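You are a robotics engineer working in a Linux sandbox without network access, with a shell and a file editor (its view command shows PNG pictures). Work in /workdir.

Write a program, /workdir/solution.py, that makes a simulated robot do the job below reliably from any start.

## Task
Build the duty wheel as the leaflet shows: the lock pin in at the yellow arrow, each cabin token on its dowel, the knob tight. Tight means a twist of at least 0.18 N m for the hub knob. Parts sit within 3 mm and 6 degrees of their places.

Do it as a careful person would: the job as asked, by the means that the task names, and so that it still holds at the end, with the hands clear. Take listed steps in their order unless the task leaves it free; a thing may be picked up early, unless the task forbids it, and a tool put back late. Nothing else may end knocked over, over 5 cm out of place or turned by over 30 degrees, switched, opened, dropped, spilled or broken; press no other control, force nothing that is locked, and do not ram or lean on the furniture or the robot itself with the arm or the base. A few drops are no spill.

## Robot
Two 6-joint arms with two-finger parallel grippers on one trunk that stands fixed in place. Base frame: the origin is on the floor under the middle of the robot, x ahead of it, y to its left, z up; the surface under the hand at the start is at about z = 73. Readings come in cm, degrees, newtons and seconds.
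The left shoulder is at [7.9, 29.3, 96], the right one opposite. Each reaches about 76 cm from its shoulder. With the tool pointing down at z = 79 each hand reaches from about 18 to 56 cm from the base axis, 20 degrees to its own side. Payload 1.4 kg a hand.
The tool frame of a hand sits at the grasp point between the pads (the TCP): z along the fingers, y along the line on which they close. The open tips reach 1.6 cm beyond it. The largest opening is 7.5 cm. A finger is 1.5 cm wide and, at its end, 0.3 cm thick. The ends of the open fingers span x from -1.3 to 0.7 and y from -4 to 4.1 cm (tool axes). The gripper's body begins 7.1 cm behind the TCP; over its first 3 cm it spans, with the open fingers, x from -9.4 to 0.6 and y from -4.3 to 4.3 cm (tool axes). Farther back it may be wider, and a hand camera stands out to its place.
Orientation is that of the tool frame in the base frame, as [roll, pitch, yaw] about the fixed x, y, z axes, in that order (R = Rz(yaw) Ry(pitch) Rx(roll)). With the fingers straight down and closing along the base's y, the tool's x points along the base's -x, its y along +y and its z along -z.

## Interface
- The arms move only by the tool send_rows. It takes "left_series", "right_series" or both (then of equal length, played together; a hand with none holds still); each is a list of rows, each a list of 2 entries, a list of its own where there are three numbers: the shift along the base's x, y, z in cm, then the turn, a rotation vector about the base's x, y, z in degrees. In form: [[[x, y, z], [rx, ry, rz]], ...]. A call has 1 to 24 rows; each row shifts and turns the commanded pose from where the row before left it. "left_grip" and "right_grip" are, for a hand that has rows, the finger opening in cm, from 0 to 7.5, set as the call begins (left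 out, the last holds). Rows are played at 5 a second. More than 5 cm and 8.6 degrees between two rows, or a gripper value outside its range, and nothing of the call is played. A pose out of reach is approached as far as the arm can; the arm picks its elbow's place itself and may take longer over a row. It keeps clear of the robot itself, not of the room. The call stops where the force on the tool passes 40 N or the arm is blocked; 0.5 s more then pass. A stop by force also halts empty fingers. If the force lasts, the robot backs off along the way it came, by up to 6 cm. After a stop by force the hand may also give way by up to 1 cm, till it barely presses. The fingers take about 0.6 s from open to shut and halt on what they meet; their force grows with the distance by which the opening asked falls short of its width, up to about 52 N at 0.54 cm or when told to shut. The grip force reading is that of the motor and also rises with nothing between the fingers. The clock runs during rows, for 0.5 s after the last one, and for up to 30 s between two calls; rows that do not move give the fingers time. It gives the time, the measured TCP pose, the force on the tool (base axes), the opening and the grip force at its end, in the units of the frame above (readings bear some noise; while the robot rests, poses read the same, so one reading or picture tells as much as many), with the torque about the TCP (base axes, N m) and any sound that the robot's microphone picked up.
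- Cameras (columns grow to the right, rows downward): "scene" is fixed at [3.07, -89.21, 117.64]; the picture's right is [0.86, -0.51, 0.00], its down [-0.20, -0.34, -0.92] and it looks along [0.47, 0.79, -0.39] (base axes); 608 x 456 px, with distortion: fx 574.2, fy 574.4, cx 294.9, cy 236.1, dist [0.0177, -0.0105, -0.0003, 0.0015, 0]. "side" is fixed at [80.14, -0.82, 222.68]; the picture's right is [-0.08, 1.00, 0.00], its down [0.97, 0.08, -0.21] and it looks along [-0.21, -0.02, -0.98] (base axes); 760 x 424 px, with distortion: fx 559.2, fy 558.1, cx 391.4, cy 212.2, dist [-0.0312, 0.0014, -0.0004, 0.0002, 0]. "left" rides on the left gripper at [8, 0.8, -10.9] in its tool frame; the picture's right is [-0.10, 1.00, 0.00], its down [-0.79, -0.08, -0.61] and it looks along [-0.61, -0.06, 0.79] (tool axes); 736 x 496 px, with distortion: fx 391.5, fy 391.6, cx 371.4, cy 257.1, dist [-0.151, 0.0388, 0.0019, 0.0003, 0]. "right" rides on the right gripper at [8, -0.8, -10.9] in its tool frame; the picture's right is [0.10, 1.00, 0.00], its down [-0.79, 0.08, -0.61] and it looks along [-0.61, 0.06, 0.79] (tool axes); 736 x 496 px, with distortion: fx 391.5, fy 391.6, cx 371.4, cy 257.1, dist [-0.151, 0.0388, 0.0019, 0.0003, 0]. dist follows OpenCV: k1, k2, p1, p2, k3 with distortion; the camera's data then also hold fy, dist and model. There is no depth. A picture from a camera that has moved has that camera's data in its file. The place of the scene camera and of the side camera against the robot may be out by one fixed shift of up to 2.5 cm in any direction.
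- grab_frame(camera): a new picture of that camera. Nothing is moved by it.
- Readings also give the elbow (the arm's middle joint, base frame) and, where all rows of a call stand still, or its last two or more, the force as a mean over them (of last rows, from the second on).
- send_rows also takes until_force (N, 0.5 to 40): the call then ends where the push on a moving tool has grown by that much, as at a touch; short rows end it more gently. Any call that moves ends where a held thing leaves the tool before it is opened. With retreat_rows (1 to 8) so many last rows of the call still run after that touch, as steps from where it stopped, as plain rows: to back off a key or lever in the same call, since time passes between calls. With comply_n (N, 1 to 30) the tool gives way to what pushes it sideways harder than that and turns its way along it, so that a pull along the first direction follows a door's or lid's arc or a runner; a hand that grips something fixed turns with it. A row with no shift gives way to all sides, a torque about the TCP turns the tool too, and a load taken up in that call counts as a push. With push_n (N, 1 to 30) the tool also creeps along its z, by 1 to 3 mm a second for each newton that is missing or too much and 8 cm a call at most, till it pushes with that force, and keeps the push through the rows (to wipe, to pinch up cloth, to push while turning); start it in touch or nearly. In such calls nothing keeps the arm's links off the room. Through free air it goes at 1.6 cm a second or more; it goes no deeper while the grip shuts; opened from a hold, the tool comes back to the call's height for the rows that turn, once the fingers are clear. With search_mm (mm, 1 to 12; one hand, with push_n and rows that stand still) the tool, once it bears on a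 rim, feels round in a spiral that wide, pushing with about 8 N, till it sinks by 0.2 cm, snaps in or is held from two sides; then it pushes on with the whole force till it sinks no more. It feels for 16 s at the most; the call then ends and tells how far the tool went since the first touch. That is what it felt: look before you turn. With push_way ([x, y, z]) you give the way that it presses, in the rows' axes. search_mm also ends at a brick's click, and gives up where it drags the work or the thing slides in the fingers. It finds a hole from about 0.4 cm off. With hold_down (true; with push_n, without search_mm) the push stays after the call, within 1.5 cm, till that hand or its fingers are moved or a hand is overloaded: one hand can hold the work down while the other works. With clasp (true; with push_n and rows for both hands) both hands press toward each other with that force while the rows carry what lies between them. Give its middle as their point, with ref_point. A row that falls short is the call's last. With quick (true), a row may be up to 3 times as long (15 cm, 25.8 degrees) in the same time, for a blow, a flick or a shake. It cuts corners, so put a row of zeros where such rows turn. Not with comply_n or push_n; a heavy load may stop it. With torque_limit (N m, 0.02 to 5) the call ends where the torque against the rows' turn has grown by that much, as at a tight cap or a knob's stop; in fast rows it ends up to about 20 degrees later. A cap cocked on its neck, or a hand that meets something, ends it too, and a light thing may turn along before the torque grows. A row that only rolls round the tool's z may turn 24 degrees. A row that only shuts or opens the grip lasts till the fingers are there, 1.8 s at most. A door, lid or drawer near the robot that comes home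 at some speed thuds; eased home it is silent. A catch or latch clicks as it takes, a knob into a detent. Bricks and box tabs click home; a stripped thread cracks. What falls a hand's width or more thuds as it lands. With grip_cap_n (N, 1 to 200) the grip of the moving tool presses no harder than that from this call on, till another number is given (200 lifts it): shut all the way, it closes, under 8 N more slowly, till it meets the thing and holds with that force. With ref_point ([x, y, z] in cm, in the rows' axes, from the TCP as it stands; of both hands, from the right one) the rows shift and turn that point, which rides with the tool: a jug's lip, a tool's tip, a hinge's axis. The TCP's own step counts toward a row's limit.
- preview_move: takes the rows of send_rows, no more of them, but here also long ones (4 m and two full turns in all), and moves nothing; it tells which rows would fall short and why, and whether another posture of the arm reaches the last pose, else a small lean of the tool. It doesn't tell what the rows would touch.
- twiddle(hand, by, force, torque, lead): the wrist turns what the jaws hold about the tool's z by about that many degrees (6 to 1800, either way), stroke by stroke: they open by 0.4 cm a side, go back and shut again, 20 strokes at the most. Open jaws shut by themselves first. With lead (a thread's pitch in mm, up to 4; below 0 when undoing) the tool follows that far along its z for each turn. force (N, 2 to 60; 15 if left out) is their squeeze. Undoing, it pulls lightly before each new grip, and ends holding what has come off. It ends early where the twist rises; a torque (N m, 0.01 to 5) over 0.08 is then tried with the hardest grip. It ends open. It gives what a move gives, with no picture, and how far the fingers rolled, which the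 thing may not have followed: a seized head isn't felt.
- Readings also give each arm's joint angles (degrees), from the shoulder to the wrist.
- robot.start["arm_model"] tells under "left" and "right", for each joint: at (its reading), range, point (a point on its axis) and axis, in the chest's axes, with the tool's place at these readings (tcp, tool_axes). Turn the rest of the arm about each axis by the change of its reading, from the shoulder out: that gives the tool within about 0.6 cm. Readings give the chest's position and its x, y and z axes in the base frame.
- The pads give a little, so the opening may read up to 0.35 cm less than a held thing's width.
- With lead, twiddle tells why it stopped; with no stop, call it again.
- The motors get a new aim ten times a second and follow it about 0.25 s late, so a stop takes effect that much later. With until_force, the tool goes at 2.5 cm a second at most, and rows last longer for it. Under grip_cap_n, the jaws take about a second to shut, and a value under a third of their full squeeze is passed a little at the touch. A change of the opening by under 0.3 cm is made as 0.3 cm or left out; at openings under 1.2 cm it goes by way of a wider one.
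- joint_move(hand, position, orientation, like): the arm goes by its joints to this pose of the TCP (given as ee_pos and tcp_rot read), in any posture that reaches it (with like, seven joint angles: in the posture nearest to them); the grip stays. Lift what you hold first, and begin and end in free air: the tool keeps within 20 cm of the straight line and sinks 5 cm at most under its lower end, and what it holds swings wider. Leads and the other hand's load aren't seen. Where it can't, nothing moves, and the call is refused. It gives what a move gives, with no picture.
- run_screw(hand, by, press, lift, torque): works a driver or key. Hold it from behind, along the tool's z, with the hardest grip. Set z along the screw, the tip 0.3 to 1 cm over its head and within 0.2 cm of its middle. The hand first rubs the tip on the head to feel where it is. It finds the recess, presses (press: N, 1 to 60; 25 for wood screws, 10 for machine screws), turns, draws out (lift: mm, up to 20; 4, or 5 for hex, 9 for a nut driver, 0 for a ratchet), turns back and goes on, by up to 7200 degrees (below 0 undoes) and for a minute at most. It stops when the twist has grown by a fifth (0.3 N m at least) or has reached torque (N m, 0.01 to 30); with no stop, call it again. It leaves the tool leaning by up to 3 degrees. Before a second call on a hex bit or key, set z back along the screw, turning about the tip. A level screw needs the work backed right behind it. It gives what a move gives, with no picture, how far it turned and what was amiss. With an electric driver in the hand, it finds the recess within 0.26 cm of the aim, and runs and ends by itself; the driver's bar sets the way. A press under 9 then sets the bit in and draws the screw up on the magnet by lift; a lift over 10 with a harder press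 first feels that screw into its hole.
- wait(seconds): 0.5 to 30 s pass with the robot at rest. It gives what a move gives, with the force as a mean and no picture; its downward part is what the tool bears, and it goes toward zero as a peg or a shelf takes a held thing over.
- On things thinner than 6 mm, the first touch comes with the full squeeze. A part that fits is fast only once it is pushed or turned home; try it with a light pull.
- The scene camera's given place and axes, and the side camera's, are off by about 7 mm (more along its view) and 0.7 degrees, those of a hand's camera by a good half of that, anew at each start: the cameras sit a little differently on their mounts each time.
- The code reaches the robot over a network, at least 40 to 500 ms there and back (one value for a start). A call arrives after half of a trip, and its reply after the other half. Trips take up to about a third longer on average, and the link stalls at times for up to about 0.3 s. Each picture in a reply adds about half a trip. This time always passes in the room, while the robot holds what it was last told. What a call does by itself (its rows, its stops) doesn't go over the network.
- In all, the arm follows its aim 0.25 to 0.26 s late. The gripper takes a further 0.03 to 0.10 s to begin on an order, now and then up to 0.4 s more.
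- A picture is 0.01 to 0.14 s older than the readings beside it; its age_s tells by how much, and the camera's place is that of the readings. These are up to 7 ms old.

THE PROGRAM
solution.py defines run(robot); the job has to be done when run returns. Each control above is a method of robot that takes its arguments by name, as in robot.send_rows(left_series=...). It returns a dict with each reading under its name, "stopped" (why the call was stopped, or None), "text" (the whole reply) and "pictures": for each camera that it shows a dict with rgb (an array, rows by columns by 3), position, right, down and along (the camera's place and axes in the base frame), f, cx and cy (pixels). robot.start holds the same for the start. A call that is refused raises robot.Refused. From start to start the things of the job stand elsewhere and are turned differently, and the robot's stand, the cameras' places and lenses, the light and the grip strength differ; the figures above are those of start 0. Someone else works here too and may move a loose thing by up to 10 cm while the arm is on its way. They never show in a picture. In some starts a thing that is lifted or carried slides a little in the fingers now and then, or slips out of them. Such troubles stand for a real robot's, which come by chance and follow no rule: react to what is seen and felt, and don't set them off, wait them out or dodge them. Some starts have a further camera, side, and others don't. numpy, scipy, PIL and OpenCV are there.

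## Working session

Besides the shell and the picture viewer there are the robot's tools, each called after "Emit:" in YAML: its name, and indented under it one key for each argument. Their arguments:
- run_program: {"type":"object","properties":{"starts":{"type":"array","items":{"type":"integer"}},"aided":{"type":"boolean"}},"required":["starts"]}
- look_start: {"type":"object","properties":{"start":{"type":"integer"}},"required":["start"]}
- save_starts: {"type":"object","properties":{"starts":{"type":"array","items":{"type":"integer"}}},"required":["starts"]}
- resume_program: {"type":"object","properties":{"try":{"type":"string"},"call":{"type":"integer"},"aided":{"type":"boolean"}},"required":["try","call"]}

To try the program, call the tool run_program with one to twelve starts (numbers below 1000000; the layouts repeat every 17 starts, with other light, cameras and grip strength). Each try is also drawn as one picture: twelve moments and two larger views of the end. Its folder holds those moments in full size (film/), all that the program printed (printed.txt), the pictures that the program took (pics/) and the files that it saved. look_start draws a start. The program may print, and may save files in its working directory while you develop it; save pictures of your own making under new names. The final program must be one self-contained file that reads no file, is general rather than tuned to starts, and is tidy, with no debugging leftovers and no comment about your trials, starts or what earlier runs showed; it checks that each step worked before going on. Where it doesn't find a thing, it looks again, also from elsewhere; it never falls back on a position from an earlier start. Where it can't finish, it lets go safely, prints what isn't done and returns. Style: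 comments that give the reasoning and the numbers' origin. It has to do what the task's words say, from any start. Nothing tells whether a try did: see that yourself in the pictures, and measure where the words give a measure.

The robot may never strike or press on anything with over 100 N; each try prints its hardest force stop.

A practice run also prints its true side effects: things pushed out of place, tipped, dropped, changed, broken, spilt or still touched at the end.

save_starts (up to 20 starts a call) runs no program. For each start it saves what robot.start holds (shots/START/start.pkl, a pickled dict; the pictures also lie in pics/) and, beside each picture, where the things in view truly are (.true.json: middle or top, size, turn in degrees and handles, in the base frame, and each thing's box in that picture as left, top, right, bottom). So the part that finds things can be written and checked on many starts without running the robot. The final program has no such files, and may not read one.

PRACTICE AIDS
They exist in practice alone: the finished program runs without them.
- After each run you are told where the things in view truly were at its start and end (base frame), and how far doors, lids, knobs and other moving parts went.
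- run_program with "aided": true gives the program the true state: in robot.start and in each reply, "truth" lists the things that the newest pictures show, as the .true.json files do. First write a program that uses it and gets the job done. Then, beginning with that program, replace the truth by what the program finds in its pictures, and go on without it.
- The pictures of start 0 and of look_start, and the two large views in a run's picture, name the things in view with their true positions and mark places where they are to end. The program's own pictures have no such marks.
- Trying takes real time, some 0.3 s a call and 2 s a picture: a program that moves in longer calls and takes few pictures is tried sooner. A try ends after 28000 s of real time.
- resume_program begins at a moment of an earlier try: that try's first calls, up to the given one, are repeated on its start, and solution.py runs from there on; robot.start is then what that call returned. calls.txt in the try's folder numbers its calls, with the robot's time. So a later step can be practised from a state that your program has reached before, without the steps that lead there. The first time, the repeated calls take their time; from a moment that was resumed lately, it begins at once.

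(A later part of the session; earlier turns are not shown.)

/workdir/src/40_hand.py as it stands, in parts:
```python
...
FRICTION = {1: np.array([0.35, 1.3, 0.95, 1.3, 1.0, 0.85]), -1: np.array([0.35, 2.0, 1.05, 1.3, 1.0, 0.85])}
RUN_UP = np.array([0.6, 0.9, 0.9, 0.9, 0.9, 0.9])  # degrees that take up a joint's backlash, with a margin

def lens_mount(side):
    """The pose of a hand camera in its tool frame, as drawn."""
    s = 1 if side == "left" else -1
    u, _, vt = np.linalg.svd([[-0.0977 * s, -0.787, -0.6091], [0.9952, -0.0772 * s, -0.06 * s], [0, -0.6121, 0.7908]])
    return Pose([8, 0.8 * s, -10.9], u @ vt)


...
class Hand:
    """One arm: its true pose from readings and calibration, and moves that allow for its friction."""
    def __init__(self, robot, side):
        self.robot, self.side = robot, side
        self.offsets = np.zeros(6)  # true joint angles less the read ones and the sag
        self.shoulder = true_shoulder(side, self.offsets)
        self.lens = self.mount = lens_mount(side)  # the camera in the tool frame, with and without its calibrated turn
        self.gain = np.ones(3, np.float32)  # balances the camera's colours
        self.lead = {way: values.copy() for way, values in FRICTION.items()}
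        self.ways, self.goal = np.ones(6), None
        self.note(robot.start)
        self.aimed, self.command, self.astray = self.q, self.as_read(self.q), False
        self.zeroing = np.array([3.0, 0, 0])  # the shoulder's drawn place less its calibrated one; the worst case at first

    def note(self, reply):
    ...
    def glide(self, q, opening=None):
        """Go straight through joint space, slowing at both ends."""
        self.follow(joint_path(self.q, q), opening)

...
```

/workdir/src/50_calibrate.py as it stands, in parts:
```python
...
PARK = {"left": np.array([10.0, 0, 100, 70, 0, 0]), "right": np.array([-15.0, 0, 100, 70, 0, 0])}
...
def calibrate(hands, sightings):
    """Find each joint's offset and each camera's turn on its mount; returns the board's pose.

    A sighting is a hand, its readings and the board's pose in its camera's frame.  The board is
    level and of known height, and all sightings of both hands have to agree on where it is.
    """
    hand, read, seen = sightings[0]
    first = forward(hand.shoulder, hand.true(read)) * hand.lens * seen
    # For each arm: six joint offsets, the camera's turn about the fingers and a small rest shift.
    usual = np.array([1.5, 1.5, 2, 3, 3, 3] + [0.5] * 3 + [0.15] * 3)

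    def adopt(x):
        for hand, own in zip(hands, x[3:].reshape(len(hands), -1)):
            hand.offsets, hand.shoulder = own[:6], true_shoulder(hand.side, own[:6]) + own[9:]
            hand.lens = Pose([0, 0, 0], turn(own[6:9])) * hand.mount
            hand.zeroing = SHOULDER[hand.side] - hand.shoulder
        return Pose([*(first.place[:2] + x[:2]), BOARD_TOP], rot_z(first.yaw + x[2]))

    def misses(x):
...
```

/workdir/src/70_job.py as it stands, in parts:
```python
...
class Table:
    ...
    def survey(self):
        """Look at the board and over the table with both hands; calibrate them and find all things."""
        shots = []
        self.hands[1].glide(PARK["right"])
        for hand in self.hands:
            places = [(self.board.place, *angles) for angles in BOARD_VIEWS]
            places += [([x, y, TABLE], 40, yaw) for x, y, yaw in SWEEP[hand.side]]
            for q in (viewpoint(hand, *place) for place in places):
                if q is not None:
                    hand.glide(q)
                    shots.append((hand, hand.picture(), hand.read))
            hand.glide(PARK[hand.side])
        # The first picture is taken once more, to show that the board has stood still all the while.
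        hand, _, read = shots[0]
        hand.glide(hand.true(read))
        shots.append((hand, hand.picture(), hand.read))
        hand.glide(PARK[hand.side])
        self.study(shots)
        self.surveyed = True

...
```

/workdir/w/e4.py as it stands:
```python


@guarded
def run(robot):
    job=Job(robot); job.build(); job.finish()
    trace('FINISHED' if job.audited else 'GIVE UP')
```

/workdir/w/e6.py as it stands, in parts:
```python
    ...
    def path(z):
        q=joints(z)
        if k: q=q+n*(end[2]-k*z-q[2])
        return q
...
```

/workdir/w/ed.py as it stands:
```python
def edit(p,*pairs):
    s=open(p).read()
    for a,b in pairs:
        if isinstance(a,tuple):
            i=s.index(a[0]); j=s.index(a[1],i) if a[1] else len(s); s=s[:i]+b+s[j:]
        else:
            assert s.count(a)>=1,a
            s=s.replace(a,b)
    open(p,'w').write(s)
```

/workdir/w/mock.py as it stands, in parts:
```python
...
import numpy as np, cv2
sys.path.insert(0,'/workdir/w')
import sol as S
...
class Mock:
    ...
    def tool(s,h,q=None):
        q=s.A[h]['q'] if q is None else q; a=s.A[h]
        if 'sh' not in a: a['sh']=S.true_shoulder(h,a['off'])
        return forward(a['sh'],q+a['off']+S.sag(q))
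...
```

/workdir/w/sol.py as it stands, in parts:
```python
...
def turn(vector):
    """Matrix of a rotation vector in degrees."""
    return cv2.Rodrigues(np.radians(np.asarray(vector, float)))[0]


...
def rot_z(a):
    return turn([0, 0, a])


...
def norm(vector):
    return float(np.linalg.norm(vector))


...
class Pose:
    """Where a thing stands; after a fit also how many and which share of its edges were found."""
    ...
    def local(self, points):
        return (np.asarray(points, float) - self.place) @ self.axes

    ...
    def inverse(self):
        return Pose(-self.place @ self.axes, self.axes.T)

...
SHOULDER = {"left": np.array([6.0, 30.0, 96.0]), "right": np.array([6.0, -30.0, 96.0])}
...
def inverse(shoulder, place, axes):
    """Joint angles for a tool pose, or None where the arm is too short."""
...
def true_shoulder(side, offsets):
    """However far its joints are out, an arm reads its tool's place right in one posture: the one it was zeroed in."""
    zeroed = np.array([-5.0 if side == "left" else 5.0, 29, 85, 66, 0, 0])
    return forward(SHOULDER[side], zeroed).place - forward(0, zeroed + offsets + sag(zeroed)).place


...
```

```bash
cd /workdir && cat > /tmp/e1.py <<'E'
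import sys; sys.path.insert(0,'/workdir/w')
from ed import edit
edit('src/40_hand.py',
('''        self.offsets = np.zeros(6)  # true joint angles less the read ones and the sag
        self.shoulder = true_shoulder(side, self.offsets)
        self.lens = self.mount = lens_mount(side)  # the camera in the tool frame, with and without its calibrated turn
''','''        self.mount = lens_mount(side)
        self.adopt(UNCALIBRATED)
'''),
('''        self.zeroing = np.array([3.0, 0, 0])  # the shoulder's drawn place less its calibrated one; the worst case at first
''','''
    def adopt(self, errors):
        """Take on a calibration: six joint offsets, the camera's turn about the fingers and a small rest shift."""
        self.offsets = errors[:6]  # true joint angles less the read ones and the sag
        self.shoulder = true_shoulder(self.side, self.offsets) + errors[9:]
        self.lens = Pose([0, 0, 0], turn(errors[6:9])) * self.mount  # the camera in the tool frame
        # The shoulder's drawn place less its calibrated one; until that is known, the worst case.
        self.zeroing = SHOULDER[self.side] - self.shoulder if errors.any() else np.array([3.0, 0, 0])
'''),
('''RUN_UP = ''','''UNCALIBRATED = np.zeros(12)
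RUN_UP = '''))
edit('src/50_calibrate.py',
('''    # For each arm: six joint offsets, the camera's turn about the fingers and a small rest shift.
    usual = np.array([1.5, 1.5, 2, 3, 3, 3] + [0.5] * 3 + [0.15] * 3)
''','''    usual = np.array([1.5, 1.5, 2, 3, 3, 3] + [0.5] * 3 + [0.15] * 3)  # the size of the errors in Hand.adopt
'''),
('''        for hand, own in zip(hands, x[3:].reshape(len(hands), -1)):
            hand.offsets, hand.shoulder = own[:6], true_shoulder(hand.side, own[:6]) + own[9:]
            hand.lens = Pose([0, 0, 0], turn(own[6:9])) * hand.mount
            hand.zeroing = SHOULDER[hand.side] - hand.shoulder
''','''        for hand, errors in zip(hands, x[3:].reshape(len(hands), -1)):
            hand.adopt(errors.copy())
'''))
edit('src/70_job.py',
('''        shots = []
        self.hands[1].glide(PARK["right"])
''','''        shots = []
        for hand in self.hands:
            hand.adopt(UNCALIBRATED)
        self.hands[1].glide(PARK["right"])
'''))
E
python /tmp/e1.py; bash w/build.sh w/e4.py; cat w/mock.py
```

```text
"""Crude stand-in for the robot, only for catching logic errors offline."""
import sys,os,runpy,pickle,json,glob,time
import numpy as np, cv2
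sys.path.insert(0,'/workdir/w')
import sol as S
from sol import Pose,forward,inverse,turn,turn_of,rot_z,lathe,PROFILE,TOKENS,UP,Rotation,norm,wrap
NAMES={'duty board':'board','spacer ring':'spacer','brass collar':'collar','dowel disc':'disc','lock pin':'pin','hub knob':'knob','pin holder':'holder',**{f'{c} cabin token':c for c in TOKENS}}
RGB=dict(blue=(35,55,100),yellow=(170,130,15),red=(130,28,18),green=(35,90,38),purple=(75,40,85),orange=(170,75,12),spacer=(38,30,22),knob=(36,30,24),collar=(90,52,8),pin=(140,32,24))
def fw(h,q): p=forward(S.SHOULDER[h],q); return p.place,p.axes
class Refused(Exception): pass
class Mock:
    Refused=Refused
    def __init__(s,n,trouble=0):
        s.rng=np.random.default_rng(n); s.st=pickle.load(open(f'/workdir/shots/{n%17}/start.pkl','rb')); s.P={}; s.t=0; s.trouble=trouble; s.events=[]
        for f in glob.glob(f'/workdir/shots/{n%17}/pics/*.true.json'):
            for t in json.load(open(f))['things']: s.P[NAMES[t['name']]]=Pose([*t['centre'][:2],t['foot_top_z'][0]],rot_z(t['yaw']))
        s.P['board'].place[2]=74.4; s.first={k:Pose(v.place,v.axes) for k,v in s.P.items()}; s.A={}; s.turns=0
        class R: start=s.st
        for h in('left','right'):
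            q=S.Hand(R,h).read; s.A[h]=dict(q=q,cmd=fw(h,q),off=s.rng.normal(0,1,6)*[.5,.5,.5,2,2,2],w=7.5,held=None,lens=S.lens_mount(h).place+s.rng.normal(0,.3,3))
        s.start={**s.reply(),'pictures':{c:s.picture(c) for c in('scene','left','right')}}
    def tool(s,h,q=None):
        q=s.A[h]['q'] if q is None else q; a=s.A[h]
        if 'sh' not in a: a['sh']=S.true_shoulder(h,a['off'])
        return forward(a['sh'],q+a['off']+S.sag(q))
    def reply(s):
        r=dict(stopped=None,text='',t=s.t)
        for h,a in s.A.items():
            q=a['q']; g=1 if h=='right' else -1; p,R=fw(h,q)
            r.update({h+'_ee_pos':p.round(2).tolist(),h+'_tcp_rot':Rotation.from_matrix(R).as_euler('xyz',degrees=True).round(1).tolist(),h+'_joint angles':np.round([g*q[0],q[1],0,q[2],q[3],90-g*q[4],-g*q[5]],1).tolist(),
                h+'_grip_width':round(a['w'],2),h+'_grasp_force':35. if a['held'] or a['w']<.1 else 0.,h+'_ft_force':[0,0,0],h+'_wrist_torque':[0,0,getattr(s,'T',0)],h+'_mean force':[0,0,0]})
        return r
    def on(s,n): return norm(s.P[n].place[:2]-s.P['board'].place[:2])<.3 and s.P[n].place[2]<79.4
    def support(s,n,p):
        B=s.P['board']; D=s.P['disc']; d=norm(p[:2]-B.place[:2]); top=74.4+.9*(n!='spacer' and s.on('spacer'))
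        if n in TOKENS or n=='pin':
            if norm(p[:2]-D.place[:2])<10:
                for peg in ([D.at(S.dowel_of(k)) for k in TOKENS] if n!='pin' else [D.at(S.LOCK)]):
                    e=norm(p[:2]-peg[:2]); inside=s.P[n].place[2]<D.place[2]+(1.6 if n!='pin' else .7)
                    if e<.17 or (inside and e<.9):
                        if n!='pin': return D.place[2]+.8,peg
                        return (73.5 if norm(p[:2]-B.at(S.LOCK)[:2])<.3 else 74.4),peg
                    if e<2.3 and n!='pin': return D.place[2]+1.68,None
                return D.place[2]+.8,None
        elif d<.16 or (s.P[n].place[2]<79.35 and d<.9):
            z=dict(spacer=74.4,disc=top,collar=77.7,knob=max(79.2-.125*s.turns/360,78.5))[n]; return z,B.place
        elif d<PROFILE[n][0][0]+.3: return 79.45,None
        return (74.4 if np.abs(B.local(p)[:2]).max()<15 else 73.),None
    def gap(s,h,q):
        a=s.A[h]; T=s.tool(h,q); g=T.at(S.FINGER[3]*[1,0,1])[2]-73
        if a['held']:
            n,H=a['held']; p=T.at(H.place); g=min(g,p[2]-s.support(n,p)[0])
        return g
    def step(s,h):
        a=s.A[h]; qc=inverse(S.SHOULDER[h],*a['cmd'])
        if qc is None: s.events.append('out of reach'); return
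        e=qc-a['q']; d=np.where(e>0,S.FRICTION[1],S.FRICTION[-1])*s.rng.normal(1,.04,6)
        m=np.sign(e)*np.maximum(np.abs(e)-d,0); q=a['q']+m*np.where(np.abs(m)>1,.9,.6); g0=s.gap(h,a['q'])
        for _ in range(3):
            g=s.gap(h,q)
            if g>=min(g0,0)-1e-3 or g<-3: break
            tp=lambda q: s.tool(h,q)*Pose(S.TIP); J=np.transpose([S.change(tp(q),tp(q+e))*100 for e in np.eye(6)/100]); q=q+np.linalg.solve(J+1e-6*np.eye(6),[0,0,min(g0,0)-g,0,0,0])
        a['q']=q
        if a['w']<.1 and not a['held']:
            tip=s.tool(h).at(S.TIP); old=a.get('tip',tip); a['tip']=tip
            for n in TOKENS+['spacer','collar','knob']:
                if norm(old[:2]-s.P[n].place[:2])<PROFILE[n][0][0] and tip[2]<s.P[n].place[2]+S.HEIGHT[n]: s.P[n].place[:2]+=(tip-old)[:2]
        if a['held']:
            n,H=a['held']; new=s.tool(h)*H
            if n=='knob' and s.on('knob'):
                dy=wrap(s.P[n].yaw-new.yaw)
                if s.turns+dy>2000 and dy>0: s.events.append('knob tight'); s.T=.45; a['held']=(n,s.tool(h).inverse()*Pose(new.place,s.P[n].axes)); return
                s.turns+=dy
                if s.turns>60: new.place[:2]=s.P['board'].place[:2]
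            s.P[n]=new
            if s.trouble and new.place[2]>77 and not s.on(n) and s.rng.random()<.002*s.trouble:
                if s.rng.random()<.4: s.events.append('drop '+n); s.drop(h); a['w']=0
                else: s.events.append('slip '+n); H.place+=s.rng.normal(0,.25,3)*[1,0,1]
    def drop(s,h):
        n,_=s.A[h]['held']; s.A[h]['held']=None; p=s.P[n].place.copy(); z,peg=s.support(n,p)
        if peg is not None: p[:2]=peg[:2]
        s.P[n]=Pose([*p[:2],z],rot_z(s.P[n].yaw))
    def grip(s,h,w):
        a=s.A[h]; T=s.tool(h)
        if a['held']:
            if w>a['w']+.1: s.drop(h); a['w']=w
            return
        for n,P in s.P.items():
            if n in('board','holder'): continue
            W=S.Grasp.SIZES[n][0]; lo,hi={'disc':(.8,2.4),'pin':(2.6,5.5)}.get(n,(0,PROFILE[n][-1][1])); tip=T.at(S.TIP); c=T.local([*P.place[:2],tip[2]])
            if w<W<a['w']+.1 and abs(c[0])<1 and abs(c[2]-1.6)<1 and abs(c[1])<(a['w']-W)/2+.15 and lo-.1<tip[2]-P.place[2]<hi+.2:
                H=T.inverse()*P; H.place[1]-=c[1]; a['held']=(n,H); a['w']=W-.1; s.P[n]=T*H; return
        a['w']=w
    def send_rows(s,**k):
        for h in s.A:
            rows=k.get(h+'_series')
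            if rows is None: continue
            if not 1<=len(rows)<=24 or any(norm(r[0])>5 or norm(r[1])>8.6 for r in rows): raise Refused('rows')
            if h+'_grip' in k: s.grip(h,k[h+'_grip'])
            a=s.A[h]
            for d,w in rows: a['cmd']=(a['cmd'][0]+d,turn(w)@a['cmd'][1]); s.step(h)
            s.step(h); s.step(h); s.step(h); n=len(rows)
        s.t+=n/5+.8
        return s.reply()
    def joint_move(s,hand,position,orientation,like=None):
        s.A[hand]['cmd']=(np.array(position),Rotation.from_euler('xyz',orientation,degrees=True).as_matrix()); s.step(hand); return s.reply()
    def wait(s,seconds): s.t+=seconds; return s.reply()
    def grab_frame(s,camera): s.t+=.4; return dict(pictures={camera:s.picture(camera)},t=s.t)
    def picture(s,c):
        pic=dict(s.st['pictures'][c]); h,w=pic['rgb'].shape[:2]
        if c=='scene': v=S.View(pic,Pose(pic['position'],np.c_[pic['right'],pic['down'],pic['along']]))
        else: T=s.tool(c); v=S.View(pic,Pose(T.at(s.A[c]['lens']),T.axes@S.lens_mount(c).axes))
        im=np.zeros((h*2,w*2,3),np.uint8); im[:]=(125,100,65)
        def poly(X,col,hull=True,dense=1):
            X=np.array(X,float)
            if dense>1: X=np.vstack([np.linspace(a,b,dense,endpoint=False) for a,b in zip(X,np.roll(X,-1,0))])
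            z=(X-v.place)@v.axes[:,2]; X=X[z>.8]
            if len(X)<3: return
            p=np.int32((v.project(X)*2+.5)*16)
            cv2.fillPoly(im,[cv2.convexHull(p) if hull else p],col,cv2.LINE_8,4)
        B=s.P['board']; F=s.first['board'].place; sq=np.array([[15,15,0],[-15,15,0],[-15,-15,0],[15,-15,0.]]); x=F[0]+21
        poly([[x,F[1]-21,73],[x,F[1]+21,73],[x+14,F[1]+21,99],[x+14,F[1]-21,99]],(190,185,175),False,20)
        for a,b in zip(sq,np.roll(sq,-1,0)): poly(B.at([a,b,b-[0,0,1.4],a-[0,0,1.4]]),(25,38,30),False,30)
        poly(B.at(sq),(45,65,52),False,30); poly(B.at([[0,10.42,0],[1.8,14.38,0],[-1.8,14.38,0]]),(190,145,25))
        for k in range(6):
            Q=rot_z(60*k); poly(B.at(S.circle(.6,0,16,(Q@S.LOCK)[:2])[0]),(18,22,18))
            if k: poly(B.at(np.array([[.08,10.26,0],[.08,14.6,0],[-.08,14.6,0],[-.08,10.26,0]])@Q.T),(190,180,150))
        items=[]
        def add(X,col,extra=(),bias=0): items.append((norm(X.mean(0)-v.place)+bias,X,col,extra))
        D=s.P['disc']
        if s.on('spacer') and s.P['spacer'].place[2]<74.7: poly(s.P['spacer'].at(lathe(PROFILE['spacer'])),RGB['spacer'])
        top=max([0]+[s.P[n].place[2]+dz-74.4 for n,dz in(('spacer',.9),('disc',2.4),('collar',.8),('knob',2.2)) if s.on(n)])
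        def disc():
            for a in range(0,360,5): poly(D.at([rot_z(a+d)@[10,0,z] for d in(0,5) for z in(0,.8)]),(95,85,68))
            poly(D.at(S.circle(10,.8,180)[0]),(205,180,140),False); poly(D.at(S.circle(1.04,.8,24,S.LOCK[:2])[0]),(160,40,30)); poly(D.at(S.circle(.6,.8,24,S.LOCK[:2])[0]),(50,45,35))
            for n in TOKENS: poly(D.at(lathe(S.DOWEL,S.dowel_of(n)[:2])),(160,115,70))
            add(D.at(lathe(S.HUB)),(170,120,72),[(D.at(S.circle(.54,2.4,20)[0]),(40,28,15))],1)
        if D.place[2]<78: disc()
        if top<5. and D.place[2]<78: add(B.at(lathe([(.45,top),(.4,5.05)])),(70,80,65),bias=-1)
        for n,P in s.P.items():
            if n=='holder': add(P.at([[x,y,z] for x in(-3,3) for y in(-2.5,2.5) for z in(0,3.2)]),(62,32,16),bias=3)
            elif n in RGB and not(n=='spacer' and s.on(n) and P.place[2]<74.7):
                add(P.at(lathe(PROFILE[n])),RGB[n],[(P.at(S.circle(.54,PROFILE[n][-1][1],20)[0]),(20,16,10))] if n in('spacer','collar') else ())
                if n=='pin' and P.place[2]+2.5>(D.place[2]+.8 if norm(P.place[:2]-D.place[:2])<10 else 0): add(P.at(lathe([(.45,max(0,D.place[2]+.8-P.place[2]) if norm(P.place[:2]-D.place[:2])<10 else 0),(.45,2.6)])),(85,72,50),bias=3)
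        if D.place[2]>=78:
            for _,X,col,ex in sorted(items,key=lambda i:-i[0]): poly(X,col)
            items.clear(); disc()
        for _,X,col,ex in sorted(items,key=lambda i:-i[0]):
            poly(X,col)
            for e in ex: poly(*e)
        if c!='scene':
            C=np.vstack([S.FINGER[::-1],[[.4,2.6,-4.8],[.4,2.7,-6.5],[.4,-.1,-6.5],[-8,0,-6.5]]])
            for g in(1,-1):
                for idx in([1,2,3,4],[0,1,4,5,8],[0,5,6,7,8,9]): poly(T.at((C+[0,s.A[c]['w']/2,0])*[1,g,1])[idx],(40,38,38))
            im[2*int(v.project(T.at([.4,0,-5.6]))[1]):]=(40,38,38)
        pic['rgb']=np.uint8((cv2.resize(im,(w,h),interpolation=cv2.INTER_AREA)+s.rng.normal(0,1.5,(h,w,3))).clip(0,255)); return pic
    def report(s):
        B=s.P['board']; bad=[]
        for n in S.ORDER:
            want=np.r_[(S.dowel_of(n) if n in TOKENS else S.LOCK if n=='pin' else np.zeros(3))[:2],S.SEAT[n]]
            if norm(B.local(s.P[n].place)-want)>.3: bad.append(n)
        ev={e:s.events.count(e) for e in s.events}
        return f't={s.t:.0f} not placed: {bad} events {ev}'
if __name__=='__main__':
    tr=int(os.environ.get('TR',0))
    for n in map(int,sys.argv[1:]):
        os.makedirs(f'/tmp/mock/{n}',exist_ok=True); os.chdir(f'/tmp/mock/{n}'); os.system('rm -rf dbg'); m=Mock(n,tr); t=time.time()
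        runpy.run_path('/workdir/solution.py')['run'](m); print(n,m.report(),f'real {time.time()-t:.0f}s',flush=True)
```

```bash
cd /workdir && python - <<'E'
import sys; sys.path.insert(0,'/workdir/w')
from ed import edit
edit('w/mock.py',
('''    def send_rows(s,**k):
''','''    def worker(s):
        mb=float(os.environ.get('MB',0))
        if not mb or s.t<mb or 'board moved' in s.events: return
        B=s.P['board']
        if any(norm(s.tool(h).place-B.place)<14 for h in s.A): return
        s.events.append('board moved'); d=rot_z(s.rng.uniform(0,360))@[s.rng.uniform(2,5),0,0]
        M=Pose(B.place+d,rot_z(s.rng.uniform(-10,10))@B.axes)*B.inverse(); held=[a['held'][0] for a in s.A.values() if a['held']]
        for n,P in list(s.P.items()):
            if n=='board' or n not in held and np.abs(B.local(P.place)[:2]).max()<15: s.P[n]=M*P
        print('board moved at',s.t,d)
    def send_rows(s,**k):
        s.worker()
'''))
E
(for a in "20 2" "125 3" "175 4"; do set -- $a; MB=$1 python w/mock.py $2 2>&1 | tail -12; done) > /tmp/m1.txt &
(for a in "240 6" "400 7" "660 8"; do set -- $a; MB=$1 python w/mock.py $2 2>&1 | tail -12; done) > /tmp/m2.txt; wait; cat /tmp/m1.txt /tmp/m2.txt
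```

```text
board moved at 21.4 [-1.89  1.12  0.  ]
Trouble: the board has been moved.
The knob was tightened to a reading of 0.45 N m.
The duty wheel is built.
2 t=961 not placed: [] events {'board moved': 1, 'knob tight': 16} real 63s
board moved at 126.00000000000004 [ 2.29 -3.04  0.  ]
Trouble: the board is not where it was.
The knob was tightened to a reading of 0.45 N m.
The duty wheel is built.
3 t=836 not placed: [] events {'board moved': 1, 'knob tight': 7} real 53s
board moved at 186.8000000000001 [-0.45  1.98  0.  ]
Trouble: the disc did not go in.
The knob was tightened to a reading of 0.45 N m.
The duty wheel is built.
4 t=1036 not placed: [] events {'board moved': 1, 'knob tight': 28} real 54s
board moved at 262.8000000000002 [-2.78  2.83  0.  ]
Trouble: the board is not where it was.
The knob was tightened to a reading of 0.45 N m.
The duty wheel is built.
6 t=878 not placed: [] events {'board moved': 1, 'knob tight': 31} real 63s
board moved at 412.79999999999956 [ 0.91 -2.88  0.  ]
Trouble: the board is not where it was.
The knob was tightened to a reading of 0.45 N m.
The duty wheel is built.
7 t=837 not placed: [] events {'board moved': 1, 'knob tight': 16} real 53s
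The knob was tightened to a reading of 0.45 N m.
board moved at 850.0000000000011 [-3.17  2.89  0.  ]
The duty wheel is built.
8 t=854 not placed: [] events {'knob tight': 14, 'board moved': 1} real 58s
```

Emit:
run_program:
  starts: [71,74,85,88,89,90,92,93,94,96,98,100]

```text
start 71: the program ran to its end; ended at 1024 s after 461 calls; force stops 0; side effects: none; picture: runs/040_start71/film.png
truly, at the start (base frame, cm): duty board middle [52.8, 3.7, 76.2], turned -91.0 degrees; spacer ring middle [27.9, 15.7, 73.4], turned -156.0 degrees; brass collar middle [56.3, 33.6, 73.4], turned 130.0 degrees; dowel disc middle [41.3, -30.3, 74.2], turned -17.0 degrees; lock pin middle [68.7, -14.4, 75.7], turned 37.0 degrees; blue cabin token middle [33.4, 37.2, 73.7], turned -115.0 degrees; yellow cabin token middle [49.0, 24.8, 73.7], turned -86.0 degrees; red cabin token middle [36.3, 49.5, 73.7], turned 162.0 degrees; green cabin token middle [30.3, 27.1, 73.7], turned -175.0 degrees; purple cabin token middle [50.7, 44.5, 73.7], turned 28.0 degrees; orange cabin token middle [46.5, 36.1, 73.7], turned -128.0 degrees; hub knob middle [58.2, 45.0, 74.1], turned 120.0 degrees; pin holder middle [62.5, -18.0, 74.6], turned -90.0 degrees
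truly, at the end (base frame, cm): duty board middle [52.7, 3.8, 76.2], turned -91.0 degrees; brass collar middle [52.7, 3.8, 78.1], turned 95.0 degrees; dowel disc middle [52.7, 3.8, 76.5], turned -92.0 degrees; lock pin middle [61.3, 3.6, 76.2], turned 54.0 degrees; blue cabin token middle [58.3, 0.3, 76.8], turned -159.0 degrees; yellow cabin token middle [52.6, -2.8, 76.8], turned -117.0 degrees; red cabin token middle [46.9, 0.7, 76.8], turned 89.0 degrees; green cabin token middle [47.1, 7.3, 76.8], turned 158.0 degrees; purple cabin token middle [52.9, 10.4, 76.8], turned -15.0 degrees; orange cabin token middle [58.6, 6.9, 76.8], turned -162.0 degrees; hub knob middle [52.7, 3.8, 79.6], turned 65.0 degrees
The knob was tightened to a reading of 0.47 N m.
The duty wheel is built.

start 74: the program ran to its end; ended at 938 s after 403 calls; force stops 0; side effects: none; picture: runs/040_start74/film.png
truly, at the start (base frame, cm): duty board middle [45.9, -4.9, 76.2], turned -3.0 degrees; spacer ring middle [40.3, 17.3, 73.4], turned -38.0 degrees; brass collar middle [66.6, 11.1, 73.4], turned -92.0 degrees; dowel disc middle [38.2, -39.1, 74.2], turned -50.0 degrees; lock pin middle [65.2, -16.8, 75.7], turned 39.0 degrees; blue cabin token middle [24.9, 17.4, 73.7], turned 168.0 degrees; yellow cabin token middle [49.6, 17.0, 73.7], turned 3.0 degrees; red cabin token middle [29.4, 29.0, 73.7], turned -71.0 degrees; green cabin token middle [32.6, 17.4, 73.7], turned 105.0 degrees; purple cabin token middle [50.2, 32.0, 73.7], turned 31.0 degrees; orange cabin token middle [56.9, 20.5, 73.7], turned -93.0 degrees; hub knob middle [57.9, 35.2, 74.1], turned -97.0 degrees; pin holder middle [62.5, -28.0, 74.6], turned -90.0 degrees
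truly, at the end (base frame, cm): duty board middle [45.8, -4.9, 76.2], turned -3.0 degrees; spacer ring middle [45.8, -4.9, 74.8], turned -60.0 degrees; brass collar middle [45.8, -4.9, 78.1], turned -117.0 degrees; dowel disc middle [45.8, -5.0, 76.5], turned -3.0 degrees; lock pin middle [46.3, 3.6, 76.2], turned 67.0 degrees; blue cabin token middle [49.4, 0.6, 76.8], turned -152.0 degrees; yellow cabin token middle [52.3, -5.3, 76.8], turned -18.0 degrees; red cabin token middle [48.7, -10.8, 76.8], turned -117.0 degrees; green cabin token middle [42.1, -10.4, 76.8], turned 72.0 degrees; purple cabin token middle [39.1, -4.5, 76.8], turned -20.0 degrees; orange cabin token middle [42.8, 1.0, 76.8], turned -78.0 degrees; hub knob middle [45.8, -4.9, 79.6], turned -166.0 degrees; pin holder middle [62.5, -28.0, 74.6], turned -90.0 degrees
The knob was tightened to a reading of 0.41 N m.
The duty wheel is built.

start 85: the program ran to its end; ended at 925 s after 467 calls; force stops 0; side effects: none; picture: runs/040_start85/film.png
truly, at the start (base frame, cm): duty board middle [58.4, -7.9, 76.2], turned -89.0 degrees; spacer ring middle [76.3, 38.5, 73.4], turned 67.0 degrees; brass collar middle [60.7, 11.9, 73.4], turned -41.0 degrees; dowel disc middle [48.6, -40.0, 74.2], turned 155.0 degrees; lock pin middle [65.2, -39.7, 75.7], turned -122.0 degrees; blue cabin token middle [42.1, 24.1, 73.7], turned -107.0 degrees; yellow cabin token middle [51.4, 14.2, 73.7], turned 142.0 degrees; red cabin token middle [32.9, 30.6, 73.7], turned -29.0 degrees; green cabin token middle [32.8, 10.3, 73.7], turned 84.0 degrees; purple cabin token middle [47.4, 34.0, 73.7], turned 19.0 degrees; orange cabin token middle [42.3, 14.8, 73.7], turned -143.0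 degrees; hub knob middle [58.6, 30.4, 74.1], turned -72.0 degrees
truly, at the end (base frame, cm): duty board middle [58.4, -8.0, 76.2], turned -89.0 degrees; spacer ring middle [58.5, -7.9, 74.8], turned 48.0 degrees; brass collar middle [58.5, -7.9, 78.1], turned -59.0 degrees; dowel disc middle [58.5, -8.0, 76.5], turned -88.0 degrees; lock pin middle [67.0, -7.8, 76.2], turned -94.0 degrees; blue cabin token middle [64.3, -11.1, 76.8], turned -147.0 degrees; yellow cabin token middle [58.7, -14.6, 76.8], turned 114.0 degrees; red cabin token middle [52.9, -11.4, 76.8], turned -102.0 degrees; green cabin token middle [52.6, -4.8, 76.8], turned 55.0 degrees; purple cabin token middle [58.3, -1.3, 76.8], turned -20.0 degrees; orange cabin token middle [64.2, -4.5, 76.8], turned 180.0 degrees; hub knob middle [58.4, -8.0, 79.6], turned -127.0 degrees; pin holder middle [67.5, -28.0, 74.6], turned -90.0 degrees
The knob was tightened to a reading of 0.39 N m.
The duty wheel is built.

start 88: the program ran to its end; ended at 878 s after 447 calls; force stops 0; side effects: none; picture: runs/040_start88/film.png
truly, at the start (base frame, cm): duty board middle [52.8, 3.7, 76.2], turned -91.0 degrees; spacer ring middle [27.9, 15.7, 73.4], turned -156.0 degrees; brass collar middle [56.3, 33.6, 73.4], turned 130.0 degrees; dowel disc middle [41.3, -30.3, 74.2], turned -17.0 degrees; lock pin middle [68.7, -14.4, 75.7], turned 37.0 degrees; blue cabin token middle [33.4, 37.2, 73.7], turned -115.0 degrees; yellow cabin token middle [49.0, 24.8, 73.7], turned -86.0 degrees; red cabin token middle [36.3, 49.5, 73.7], turned 162.0 degrees; green cabin token middle [30.3, 27.1, 73.7], turned -175.0 degrees; purple cabin token middle [50.7, 44.5, 73.7], turned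 28.0 degrees; orange cabin token middle [46.5, 36.1, 73.7], turned -128.0 degrees; hub knob middle [58.2, 45.0, 74.1], turned 120.0 degrees
truly, at the end (base frame, cm): duty board middle [52.7, 3.9, 76.2], turned -91.0 degrees; spacer ring middle [52.7, 3.9, 74.8], turned -124.0 degrees; brass collar middle [52.7, 3.9, 78.1], turned 96.0 degrees; dowel disc middle [52.7, 3.9, 76.5], turned -91.0 degrees; lock pin middle [61.3, 3.8, 76.2], turned 55.0 degrees; blue cabin token middle [58.4, 0.6, 76.8], turned -150.0 degrees; yellow cabin token middle [52.7, -2.7, 76.8], turned -114.0 degrees; red cabin token middle [46.9, 0.7, 76.8], turned 90.0 degrees; green cabin token middle [47.0, 7.3, 76.8], turned 158.0 degrees; purple cabin token middle [52.7, 10.5, 76.8], turned -15.0 degrees; orange cabin token middle [58.5, 7.2, 76.8], turned -163.0 degrees; hub knob middle [52.7, 3.9, 79.6], turned 63.0 degrees
The knob was tightened to a reading of 0.41 N m.
The duty wheel is built.

start 89: the program ran to its end; ended at 874 s after 415 calls; force stops 0; side effects: none; picture: runs/040_start89/film.png
truly, at the start (base frame, cm): duty board middle [52.5, -11.0, 76.2], turned -90.0 degrees; spacer ring middle [62.3, 9.9, 73.4], turned 177.0 degrees; brass collar middle [41.1, 20.0, 73.4], turned -9.0 degrees; dowel disc middle [35.2, -45.3, 74.2], turned 116.0 degrees; lock pin middle [68.7, -30.3, 75.7], turned -55.0 degrees; blue cabin token middle [24.9, 11.3, 73.7], turned 95.0 degrees; yellow cabin token middle [48.6, 9.6, 73.7], turned 76.0 degrees; red cabin token middle [41.5, 33.3, 73.7], turned -17.0 degrees; green cabin token middle [32.9, 4.5, 73.7], turned 46.0 degrees; purple cabin token middle [62.1, 27.6, 73.7], turned 92.0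 degrees; orange cabin token middle [55.5, 9.4, 73.7], turned -101.0 degrees; hub knob middle [57.0, 20.6, 74.1], turned 128.0 degrees; pin holder middle [62.5, -33.0, 74.6], turned -90.0 degrees
truly, at the end (base frame, cm): duty board middle [52.3, -11.0, 76.2], turned -90.0 degrees; spacer ring middle [52.4, -11.0, 74.8], turned 160.0 degrees; brass collar middle [52.3, -10.9, 78.1], turned -43.0 degrees; dowel disc middle [52.3, -11.0, 76.5], turned -90.0 degrees; lock pin middle [60.9, -11.0, 76.2], turned -35.0 degrees; blue cabin token middle [58.0, -14.2, 76.8], turned 41.0 degrees; yellow cabin token middle [52.3, -17.5, 76.8], turned 48.0 degrees; red cabin token middle [46.6, -14.3, 76.8], turned -71.0 degrees; green cabin token middle [46.5, -7.7, 76.8], turned 15.0 degrees; purple cabin token middle [52.3, -4.3, 76.8], turned 57.0 degrees; orange cabin token middle [58.0, -7.6, 76.8], turned -132.0 degrees; hub knob middle [52.3, -11.0, 79.6], turned 81.0 degrees; pin holder middle [62.5, -33.0, 74.6], turned -90.0 degrees
The knob was tightened to a reading of 0.42 N m.
The duty wheel is built.

start 90: the program ran to its end; ended at 1070 s after 460 calls; force stops 0; side effects: none; picture: runs/040_start90/film.png
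truly, at the start (base frame, cm): duty board middle [52.0, 7.5, 76.2], turned -90.0 degrees; spacer ring middle [72.3, 36.2, 73.4], turned -161.0 degrees; brass collar middle [55.7, 36.0, 73.4], turned -111.0 degrees; dowel disc middle [44.5, -27.0, 74.2], turned 68.0 degrees; lock pin middle [68.3, -14.2, 75.7], turned -19.0 degrees; blue cabin token middle [42.4, 42.9, 73.7], turned 50.0 degrees; yellow cabin token middle [50.9, 27.7, 73.7], turned -89.0 degrees; red cabin token middle [25.5, 44.8, 73.7], turned -17.0 degrees; green cabin token middle [32.1, 32.7, 73.7], turned 80.0 degrees; purple cabin token middle [55.8, 45.5, 73.7], turned 172.0 degrees; orange cabin token middle [39.4, 33.4, 73.7], turned -73.0 degrees; hub knob middle [63.1, 51.5, 74.1], turned -172.0 degrees; pin holder middle [62.5, -18.0, 74.6], turned -90.0 degrees
truly, at the end (base frame, cm): duty board middle [51.8, 7.5, 76.2], turned -90.0 degrees; spacer ring middle [51.8, 7.5, 74.8], turned 178.0 degrees; brass collar middle [51.7, 7.6, 78.1], turned -144.0 degrees; dowel disc middle [51.8, 7.6, 76.5], turned -91.0 degrees; lock pin middle [60.4, 7.5, 76.2], turned 1.0 degrees; blue cabin token middle [57.4, 4.2, 76.8], turned 30.0 degrees; yellow cabin token middle [51.7, 1.0, 76.8], turned -119.0 degrees; red cabin token middle [46.0, 4.4, 76.8], turned -124.0 degrees; green cabin token middle [46.0, 11.0, 76.8], turned 48.0 degrees; purple cabin token middle [51.8, 14.1, 76.8], turned 134.0 degrees; orange cabin token middle [57.5, 10.8, 76.8], turned -100.0 degrees; hub knob middle [51.8, 7.5, 79.6], turned 115.0 degrees; pin holder middle [62.5, -18.0, 74.6], turned -90.0 degrees
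The knob was tightened to a reading of 0.39 N m.
The duty wheel is built.

start 92: the program ran to its end; ended at 1562 s after 759 calls; force stops 0; side effects: none; picture: runs/040_start92/film.png
truly, at the start (base frame, cm): duty board middle [47.7, 5.2, 76.2], turned -1.0 degrees; spacer ring middle [61.4, 30.1, 73.4], turned 75.0 degrees; brass collar middle [40.0, 27.4, 73.4], turned 3.0 degrees; dowel disc middle [27.6, -29.8, 74.2], turned 31.0 degrees; lock pin middle [56.9, -17.4, 75.7], turned 80.0 degrees; blue cabin token middle [39.1, 38.2, 73.7], turned -91.0 degrees; yellow cabin token middle [47.3, 26.2, 73.7], turned -97.0 degrees; red cabin token middle [37.9, 46.9, 73.7], turned 121.0 degrees; green cabin token middle [26.4, 23.6, 73.7], turned -66.0 degrees; purple cabin token middle [49.1, 49.1, 73.7], turned -73.0 degrees; orange cabin token middle [51.1, 37.4, 73.7], turned -102.0 degrees; hub knob middle [56.5, 45.4, 74.1], turned 49.0 degrees; pin holder middle [62.5, -18.0, 74.6], turned -90.0 degrees
truly, at the end (base frame, cm): duty board middle [54.0, 4.7, 76.2], turned -2.0 degrees; spacer ring middle [54.1, 4.8, 74.8], turned 42.0 degrees; brass collar middle [54.1, 4.7, 78.1], turned -21.0 degrees; dowel disc middle [54.0, 4.7, 76.5], turned -3.0 degrees; lock pin middle [54.4, 13.3, 76.2], turned 104.0 degrees; blue cabin token middle [57.5, 10.3, 76.8], turned -127.0 degrees; yellow cabin token middle [60.6, 4.4, 76.8], turned -118.0 degrees; red cabin token middle [57.0, -1.2, 76.8], turned 59.0 degrees; green cabin token middle [50.4, -0.9, 76.8], turned -109.0 degrees; purple cabin token middle [47.4, 5.1, 76.8], turned -130.0 degrees; orange cabin token middle [51.0, 10.6, 76.8], turned -106.0 degrees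; hub knob middle [54.0, 4.7, 79.6], turned -3.0 degrees; pin holder middle [62.5, -18.0, 74.6], turned -90.0 degrees
Trouble: the board has been moved.
Trouble: the disc does not go home.
Trouble: the disc does not go home.
Trouble: the disc does not go home.
The knob was tightened to a reading of 0.49 N m.
The duty wheel is built.

start 93: the program ran to its end; ended at 1264 s after 523 calls; force stops 0; side effects: none; picture: runs/040_start93/film.png
truly, at the start (base frame, cm): duty board middle [50.6, -2.5, 76.2], turned -91.0 degrees; spacer ring middle [55.6, 21.0, 73.4], turned 154.0 degrees; brass collar middle [69.1, 25.1, 73.4], turned 99.0 degrees; dowel disc middle [43.7, -38.1, 74.2], turned 153.0 degrees; lock pin middle [71.2, -25.6, 75.7], turned -64.0 degrees; blue cabin token middle [22.8, 28.7, 73.7], turned -33.0 degrees; yellow cabin token middle [47.2, 19.7, 73.7], turned -165.0 degrees; red cabin token middle [29.2, 36.0, 73.7], turned 94.0 degrees; green cabin token middle [26.1, 18.5, 73.7], turned -152.0 degrees; purple cabin token middle [40.4, 42.2, 73.7], turned 169.0 degrees; orange cabin token middle [48.1, 31.0, 73.7], turned 156.0 degrees; hub knob middle [59.4, 33.4, 74.1], turned -12.0 degrees; pin holder middle [62.5, -23.0, 74.6], turned -90.0 degrees
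truly, at the end (base frame, cm): duty board middle [50.3, -2.4, 76.2], turned -91.0 degrees; spacer ring middle [50.3, -2.3, 74.8], turned 128.0 degrees; brass collar middle [50.3, -2.4, 78.1], turned 67.0 degrees; dowel disc middle [50.2, -2.4, 76.5], turned -92.0 degrees; lock pin middle [58.8, -2.6, 76.2], turned -40.0 degrees; blue cabin token middle [55.8, -5.8, 76.8], turned -118.0 degrees; yellow cabin token middle [50.1, -8.9, 76.8], turned 167.0 degrees; red cabin token middle [44.4, -5.5, 76.8], turned 4.0 degrees; green cabin token middle [44.6, 1.1, 76.8], turned -129.0 degrees; purple cabin token middle [50.4, 4.2, 76.8], turned 115.0 degrees; orange cabin token middle [56.1, 0.8, 76.8], turned 122.0 degrees; hub knob middle [50.3, -2.4, 79.6], turned -75.0 degrees; pin holder middle [62.5, -23.0, 74.6], turned -90.0 degrees
Trouble: the right arm was stopped: stopped in row 8 (right hand): the held thing left the tool; the commanded pose is now the measured one.
Trouble: the yellow is not where it was.
Trouble: the right hand does not get to its place.
The knob was tightened to a reading of 0.44 N m.
The duty wheel is built.

start 94: the program ran to its end; ended at 1673 s after 712 calls; force stops 0; side effects: none; picture: runs/040_start94/film.png
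truly, at the start (base frame, cm): duty board middle [52.4, -1.6, 76.2], turned -88.0 degrees; spacer ring middle [56.2, 26.1, 73.4], turned 134.0 degrees; brass collar middle [66.7, 19.3, 73.4], turned -75.0 degrees; dowel disc middle [35.8, -35.4, 74.2], turned 102.0 degrees; lock pin middle [59.5, -26.4, 76.3], turned -15.0 degrees; blue cabin token middle [31.2, 24.0, 73.7], turned -81.0 degrees; yellow cabin token middle [46.2, 21.7, 73.7], turned 117.0 degrees; red cabin token middle [20.9, 38.7, 73.7], turned -81.0 degrees; green cabin token middle [24.1, 4.8, 73.7], turned -141.0 degrees; purple cabin token middle [56.1, 40.2, 73.7], turned -147.0 degrees; orange cabin token middle [43.2, 30.1, 73.7], turned -40.0 degrees; hub knob middle [64.7, 26.8, 74.1], turned -92.0 degrees; pin holder middle [55.7, -25.1, 74.6], turned -69.0 degrees
truly, at the end (base frame, cm): duty board middle [52.4, -1.5, 76.2], turned -88.0 degrees; spacer ring middle [52.4, -1.5, 74.9], turned 100.0 degrees; brass collar middle [52.4, -1.5, 78.1], turned -98.0 degrees; dowel disc middle [52.4, -1.5, 76.5], turned -89.0 degrees; lock pin middle [61.0, -1.3, 76.2], turned 10.0 degrees; blue cabin token middle [58.2, -4.7, 76.8], turned -122.0 degrees; yellow cabin token middle [52.6, -8.0, 76.8], turned 88.0 degrees; red cabin token middle [46.7, -4.9, 76.9], turned 171.0 degrees; green cabin token middle [46.6, 1.7, 76.9], turned -103.0 degrees; purple cabin token middle [52.2, 5.2, 76.9], turned 171.0 degrees; orange cabin token middle [58.0, 2.0, 76.8], turned -69.0 degrees; hub knob middle [53.8, -4.0, 77.8], turned -137.0 degrees; pin holder middle [55.5, -25.2, 74.6], turned -71.0 degrees
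Trouble: the left arm was stopped: stopped in row 8 (left hand): the held thing left the tool; the commanded pose is now the measured one.
Trouble: the knob did not stay in its place.
Trouble: the knob is nowhere to be seen.
Trouble: the knob is nowhere to be seen.
Trouble: the knob is nowhere to be seen.
Trouble: the knob is nowhere to be seen.
Trouble: the knob is nowhere to be seen.
Trouble: the knob is nowhere to be seen.
Trouble: the knob is nowhere to be seen.
Not done: the knob is not on, the knob is not tight.

start 96: the program ran to its end; ended at 1042 s after 482 calls; force stops 0; side effects: none; picture: runs/040_start96/film.png
truly, at the start (base frame, cm): duty board middle [57.5, -6.0, 76.2], turned -90.0 degrees; spacer ring middle [33.2, 1.7, 73.4], turned 17.0 degrees; brass collar middle [33.6, 8.9, 73.4], turned -120.0 degrees; dowel disc middle [51.9, -45.3, 74.2], turned -162.0 degrees; lock pin middle [75.7, -14.7, 75.7], turned -70.0 degrees; blue cabin token middle [43.2, 23.3, 73.7], turned -110.0 degrees; yellow cabin token middle [50.9, 15.3, 73.7], turned -153.0 degrees; red cabin token middle [27.9, 32.2, 73.7], turned -84.0 degrees; green cabin token middle [36.3, 16.1, 73.7], turned 171.0 degrees; purple cabin token middle [60.3, 42.9, 73.7], turned 166.0 degrees; orange cabin token middle [58.5, 19.5, 73.7], turned -177.0 degrees; hub knob middle [46.8, 30.7, 74.1], turned 130.0 degrees; pin holder middle [67.5, -28.0, 74.6], turned -90.0 degrees
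truly, at the end (base frame, cm): duty board middle [57.4, -6.0, 76.2], turned -90.0 degrees; spacer ring middle [57.4, -6.0, 74.8], turned -2.0 degrees; brass collar middle [57.4, -6.0, 78.1], turned -150.0 degrees; dowel disc middle [57.4, -6.0, 76.5], turned -89.0 degrees; lock pin middle [66.0, -6.0, 76.2], turned -27.0 degrees; blue cabin token middle [63.2, -9.2, 76.8], turned -146.0 degrees; yellow cabin token middle [57.5, -12.5, 76.8], turned -179.0 degrees; red cabin token middle [51.7, -9.3, 76.8], turned 167.0 degrees; green cabin token middle [51.6, -2.7, 76.8], turned 145.0 degrees; purple cabin token middle [57.3, 0.7, 76.8], turned 122.0 degrees; orange cabin token middle [63.1, -2.6, 76.8], turned 162.0 degrees; hub knob middle [57.4, -6.0, 79.6], turned 73.0 degrees; pin holder middle [67.5, -28.0, 74.6], turned -90.0 degrees
Trouble: the spacer has been moved.
The knob was tightened to a reading of 0.39 N m.
The duty wheel is built.

start 98: the program ran to its end; ended at 936 s after 454 calls; force stops 0; side effects: none; picture: runs/040_start98/film.png
truly, at the start (base frame, cm): duty board middle [51.8, -5.4, 76.2], turned -92.0 degrees; spacer ring middle [59.2, 23.5, 73.4], turned -14.0 degrees; brass collar middle [22.5, 2.9, 73.4], turned 167.0 degrees; dowel disc middle [48.7, -45.4, 74.2], turned 17.0 degrees; lock pin middle [74.2, -33.6, 75.7], turned 121.0 degrees; blue cabin token middle [31.9, 17.0, 73.7], turned -98.0 degrees; yellow cabin token middle [51.1, 14.4, 73.7], turned -94.0 degrees; red cabin token middle [43.6, 44.3, 73.7], turned 169.0 degrees; green cabin token middle [39.1, 17.8, 73.7], turned -122.0 degrees; purple cabin token middle [38.0, 28.5, 73.7], turned -64.0 degrees; orange cabin token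 middle [50.6, 25.9, 73.7], turned -61.0 degrees; hub knob middle [62.8, 34.5, 74.1], turned -111.0 degrees; pin holder middle [62.5, -28.0, 74.6], turned -90.0 degrees
truly, at the end (base frame, cm): duty board middle [51.6, -5.2, 76.2], turned -92.0 degrees; spacer ring middle [51.7, -5.2, 74.8], turned -46.0 degrees; brass collar middle [51.6, -5.2, 78.1], turned -129.0 degrees; dowel disc middle [51.6, -5.2, 76.5], turned -92.0 degrees; lock pin middle [60.2, -5.5, 76.2], turned 177.0 degrees; blue cabin token middle [57.2, -8.7, 76.8], turned -138.0 degrees; yellow cabin token middle [51.4, -11.7, 76.8], turned -120.0 degrees; red cabin token middle [45.8, -8.2, 76.8], turned 103.0 degrees; green cabin token middle [46.0, -1.7, 76.8], turned -140.0 degrees; purple cabin token middle [51.9, 1.4, 76.8], turned -95.0 degrees; orange cabin token middle [57.5, -2.1, 76.8], turned -88.0 degrees; hub knob middle [51.6, -5.2, 79.6], turned -172.0 degrees; pin holder middle [62.5, -28.0, 74.6], turned -90.0 degrees
The knob was tightened to a reading of 0.40 N m.
The duty wheel is built.

start 100: the program ran to its end; ended at 1075 s after 477 calls; force stops 0; side effects: none; picture: runs/040_start100/film.png
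truly, at the start (base frame, cm): duty board middle [51.0, -11.4, 76.2], turned -94.0 degrees; spacer ring middle [24.2, 5.9, 73.4], turned -4.0 degrees; brass collar middle [41.9, 17.4, 73.4], turned 107.0 degrees; dowel disc middle [42.3, -42.7, 74.2], turned 62.0 degrees; lock pin middle [70.3, -15.9, 75.7], turned 172.0 degrees; blue cabin token middle [31.5, 9.4, 73.7], turned 72.0 degrees; yellow cabin token middle [62.7, 11.9, 73.7], turned 162.0 degrees; red cabin token middle [36.5, 24.6, 73.7], turned 30.0 degrees; green cabin token middle [46.1, 10.4, 73.7], turned -144.0 degrees; purple cabin token middle [53.0, 38.4, 73.7], turned -93.0 degrees; orange cabin token middle [54.7, 15.4, 73.7], turned -69.0 degrees; hub knob middle [56.7, 22.2, 74.1], turned 9.0 degrees; pin holder middle [62.5, -33.0, 74.6], turned -90.0 degrees
truly, at the end (base frame, cm): duty board middle [50.9, -11.3, 76.2], turned -94.0 degrees; spacer ring middle [51.0, -11.3, 74.8], turned 13.0 degrees; brass collar middle [50.9, -11.3, 78.1], turned 75.0 degrees; dowel disc middle [51.0, -11.3, 76.5], turned -95.0 degrees; lock pin middle [59.5, -12.0, 76.2], turned 178.0 degrees; blue cabin token middle [56.4, -15.1, 76.8], turned 29.0 degrees; yellow cabin token middle [50.4, -17.9, 76.8], turned 98.0 degrees; red cabin token middle [45.1, -14.2, 76.8], turned -8.0 degrees; green cabin token middle [45.5, -7.6, 76.8], turned -160.0 degrees; purple cabin token middle [51.5, -4.8, 76.8], turned -140.0 degrees; orange cabin token middle [57.0, -8.5, 76.8], turned -78.0 degrees; hub knob middle [50.9, -11.3, 79.6], turned -46.0 degrees; pin holder middle [62.5, -33.0, 74.6], turned -90.0 degrees
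The knob was tightened to a reading of 0.41 N m.
The duty wheel is built.
```

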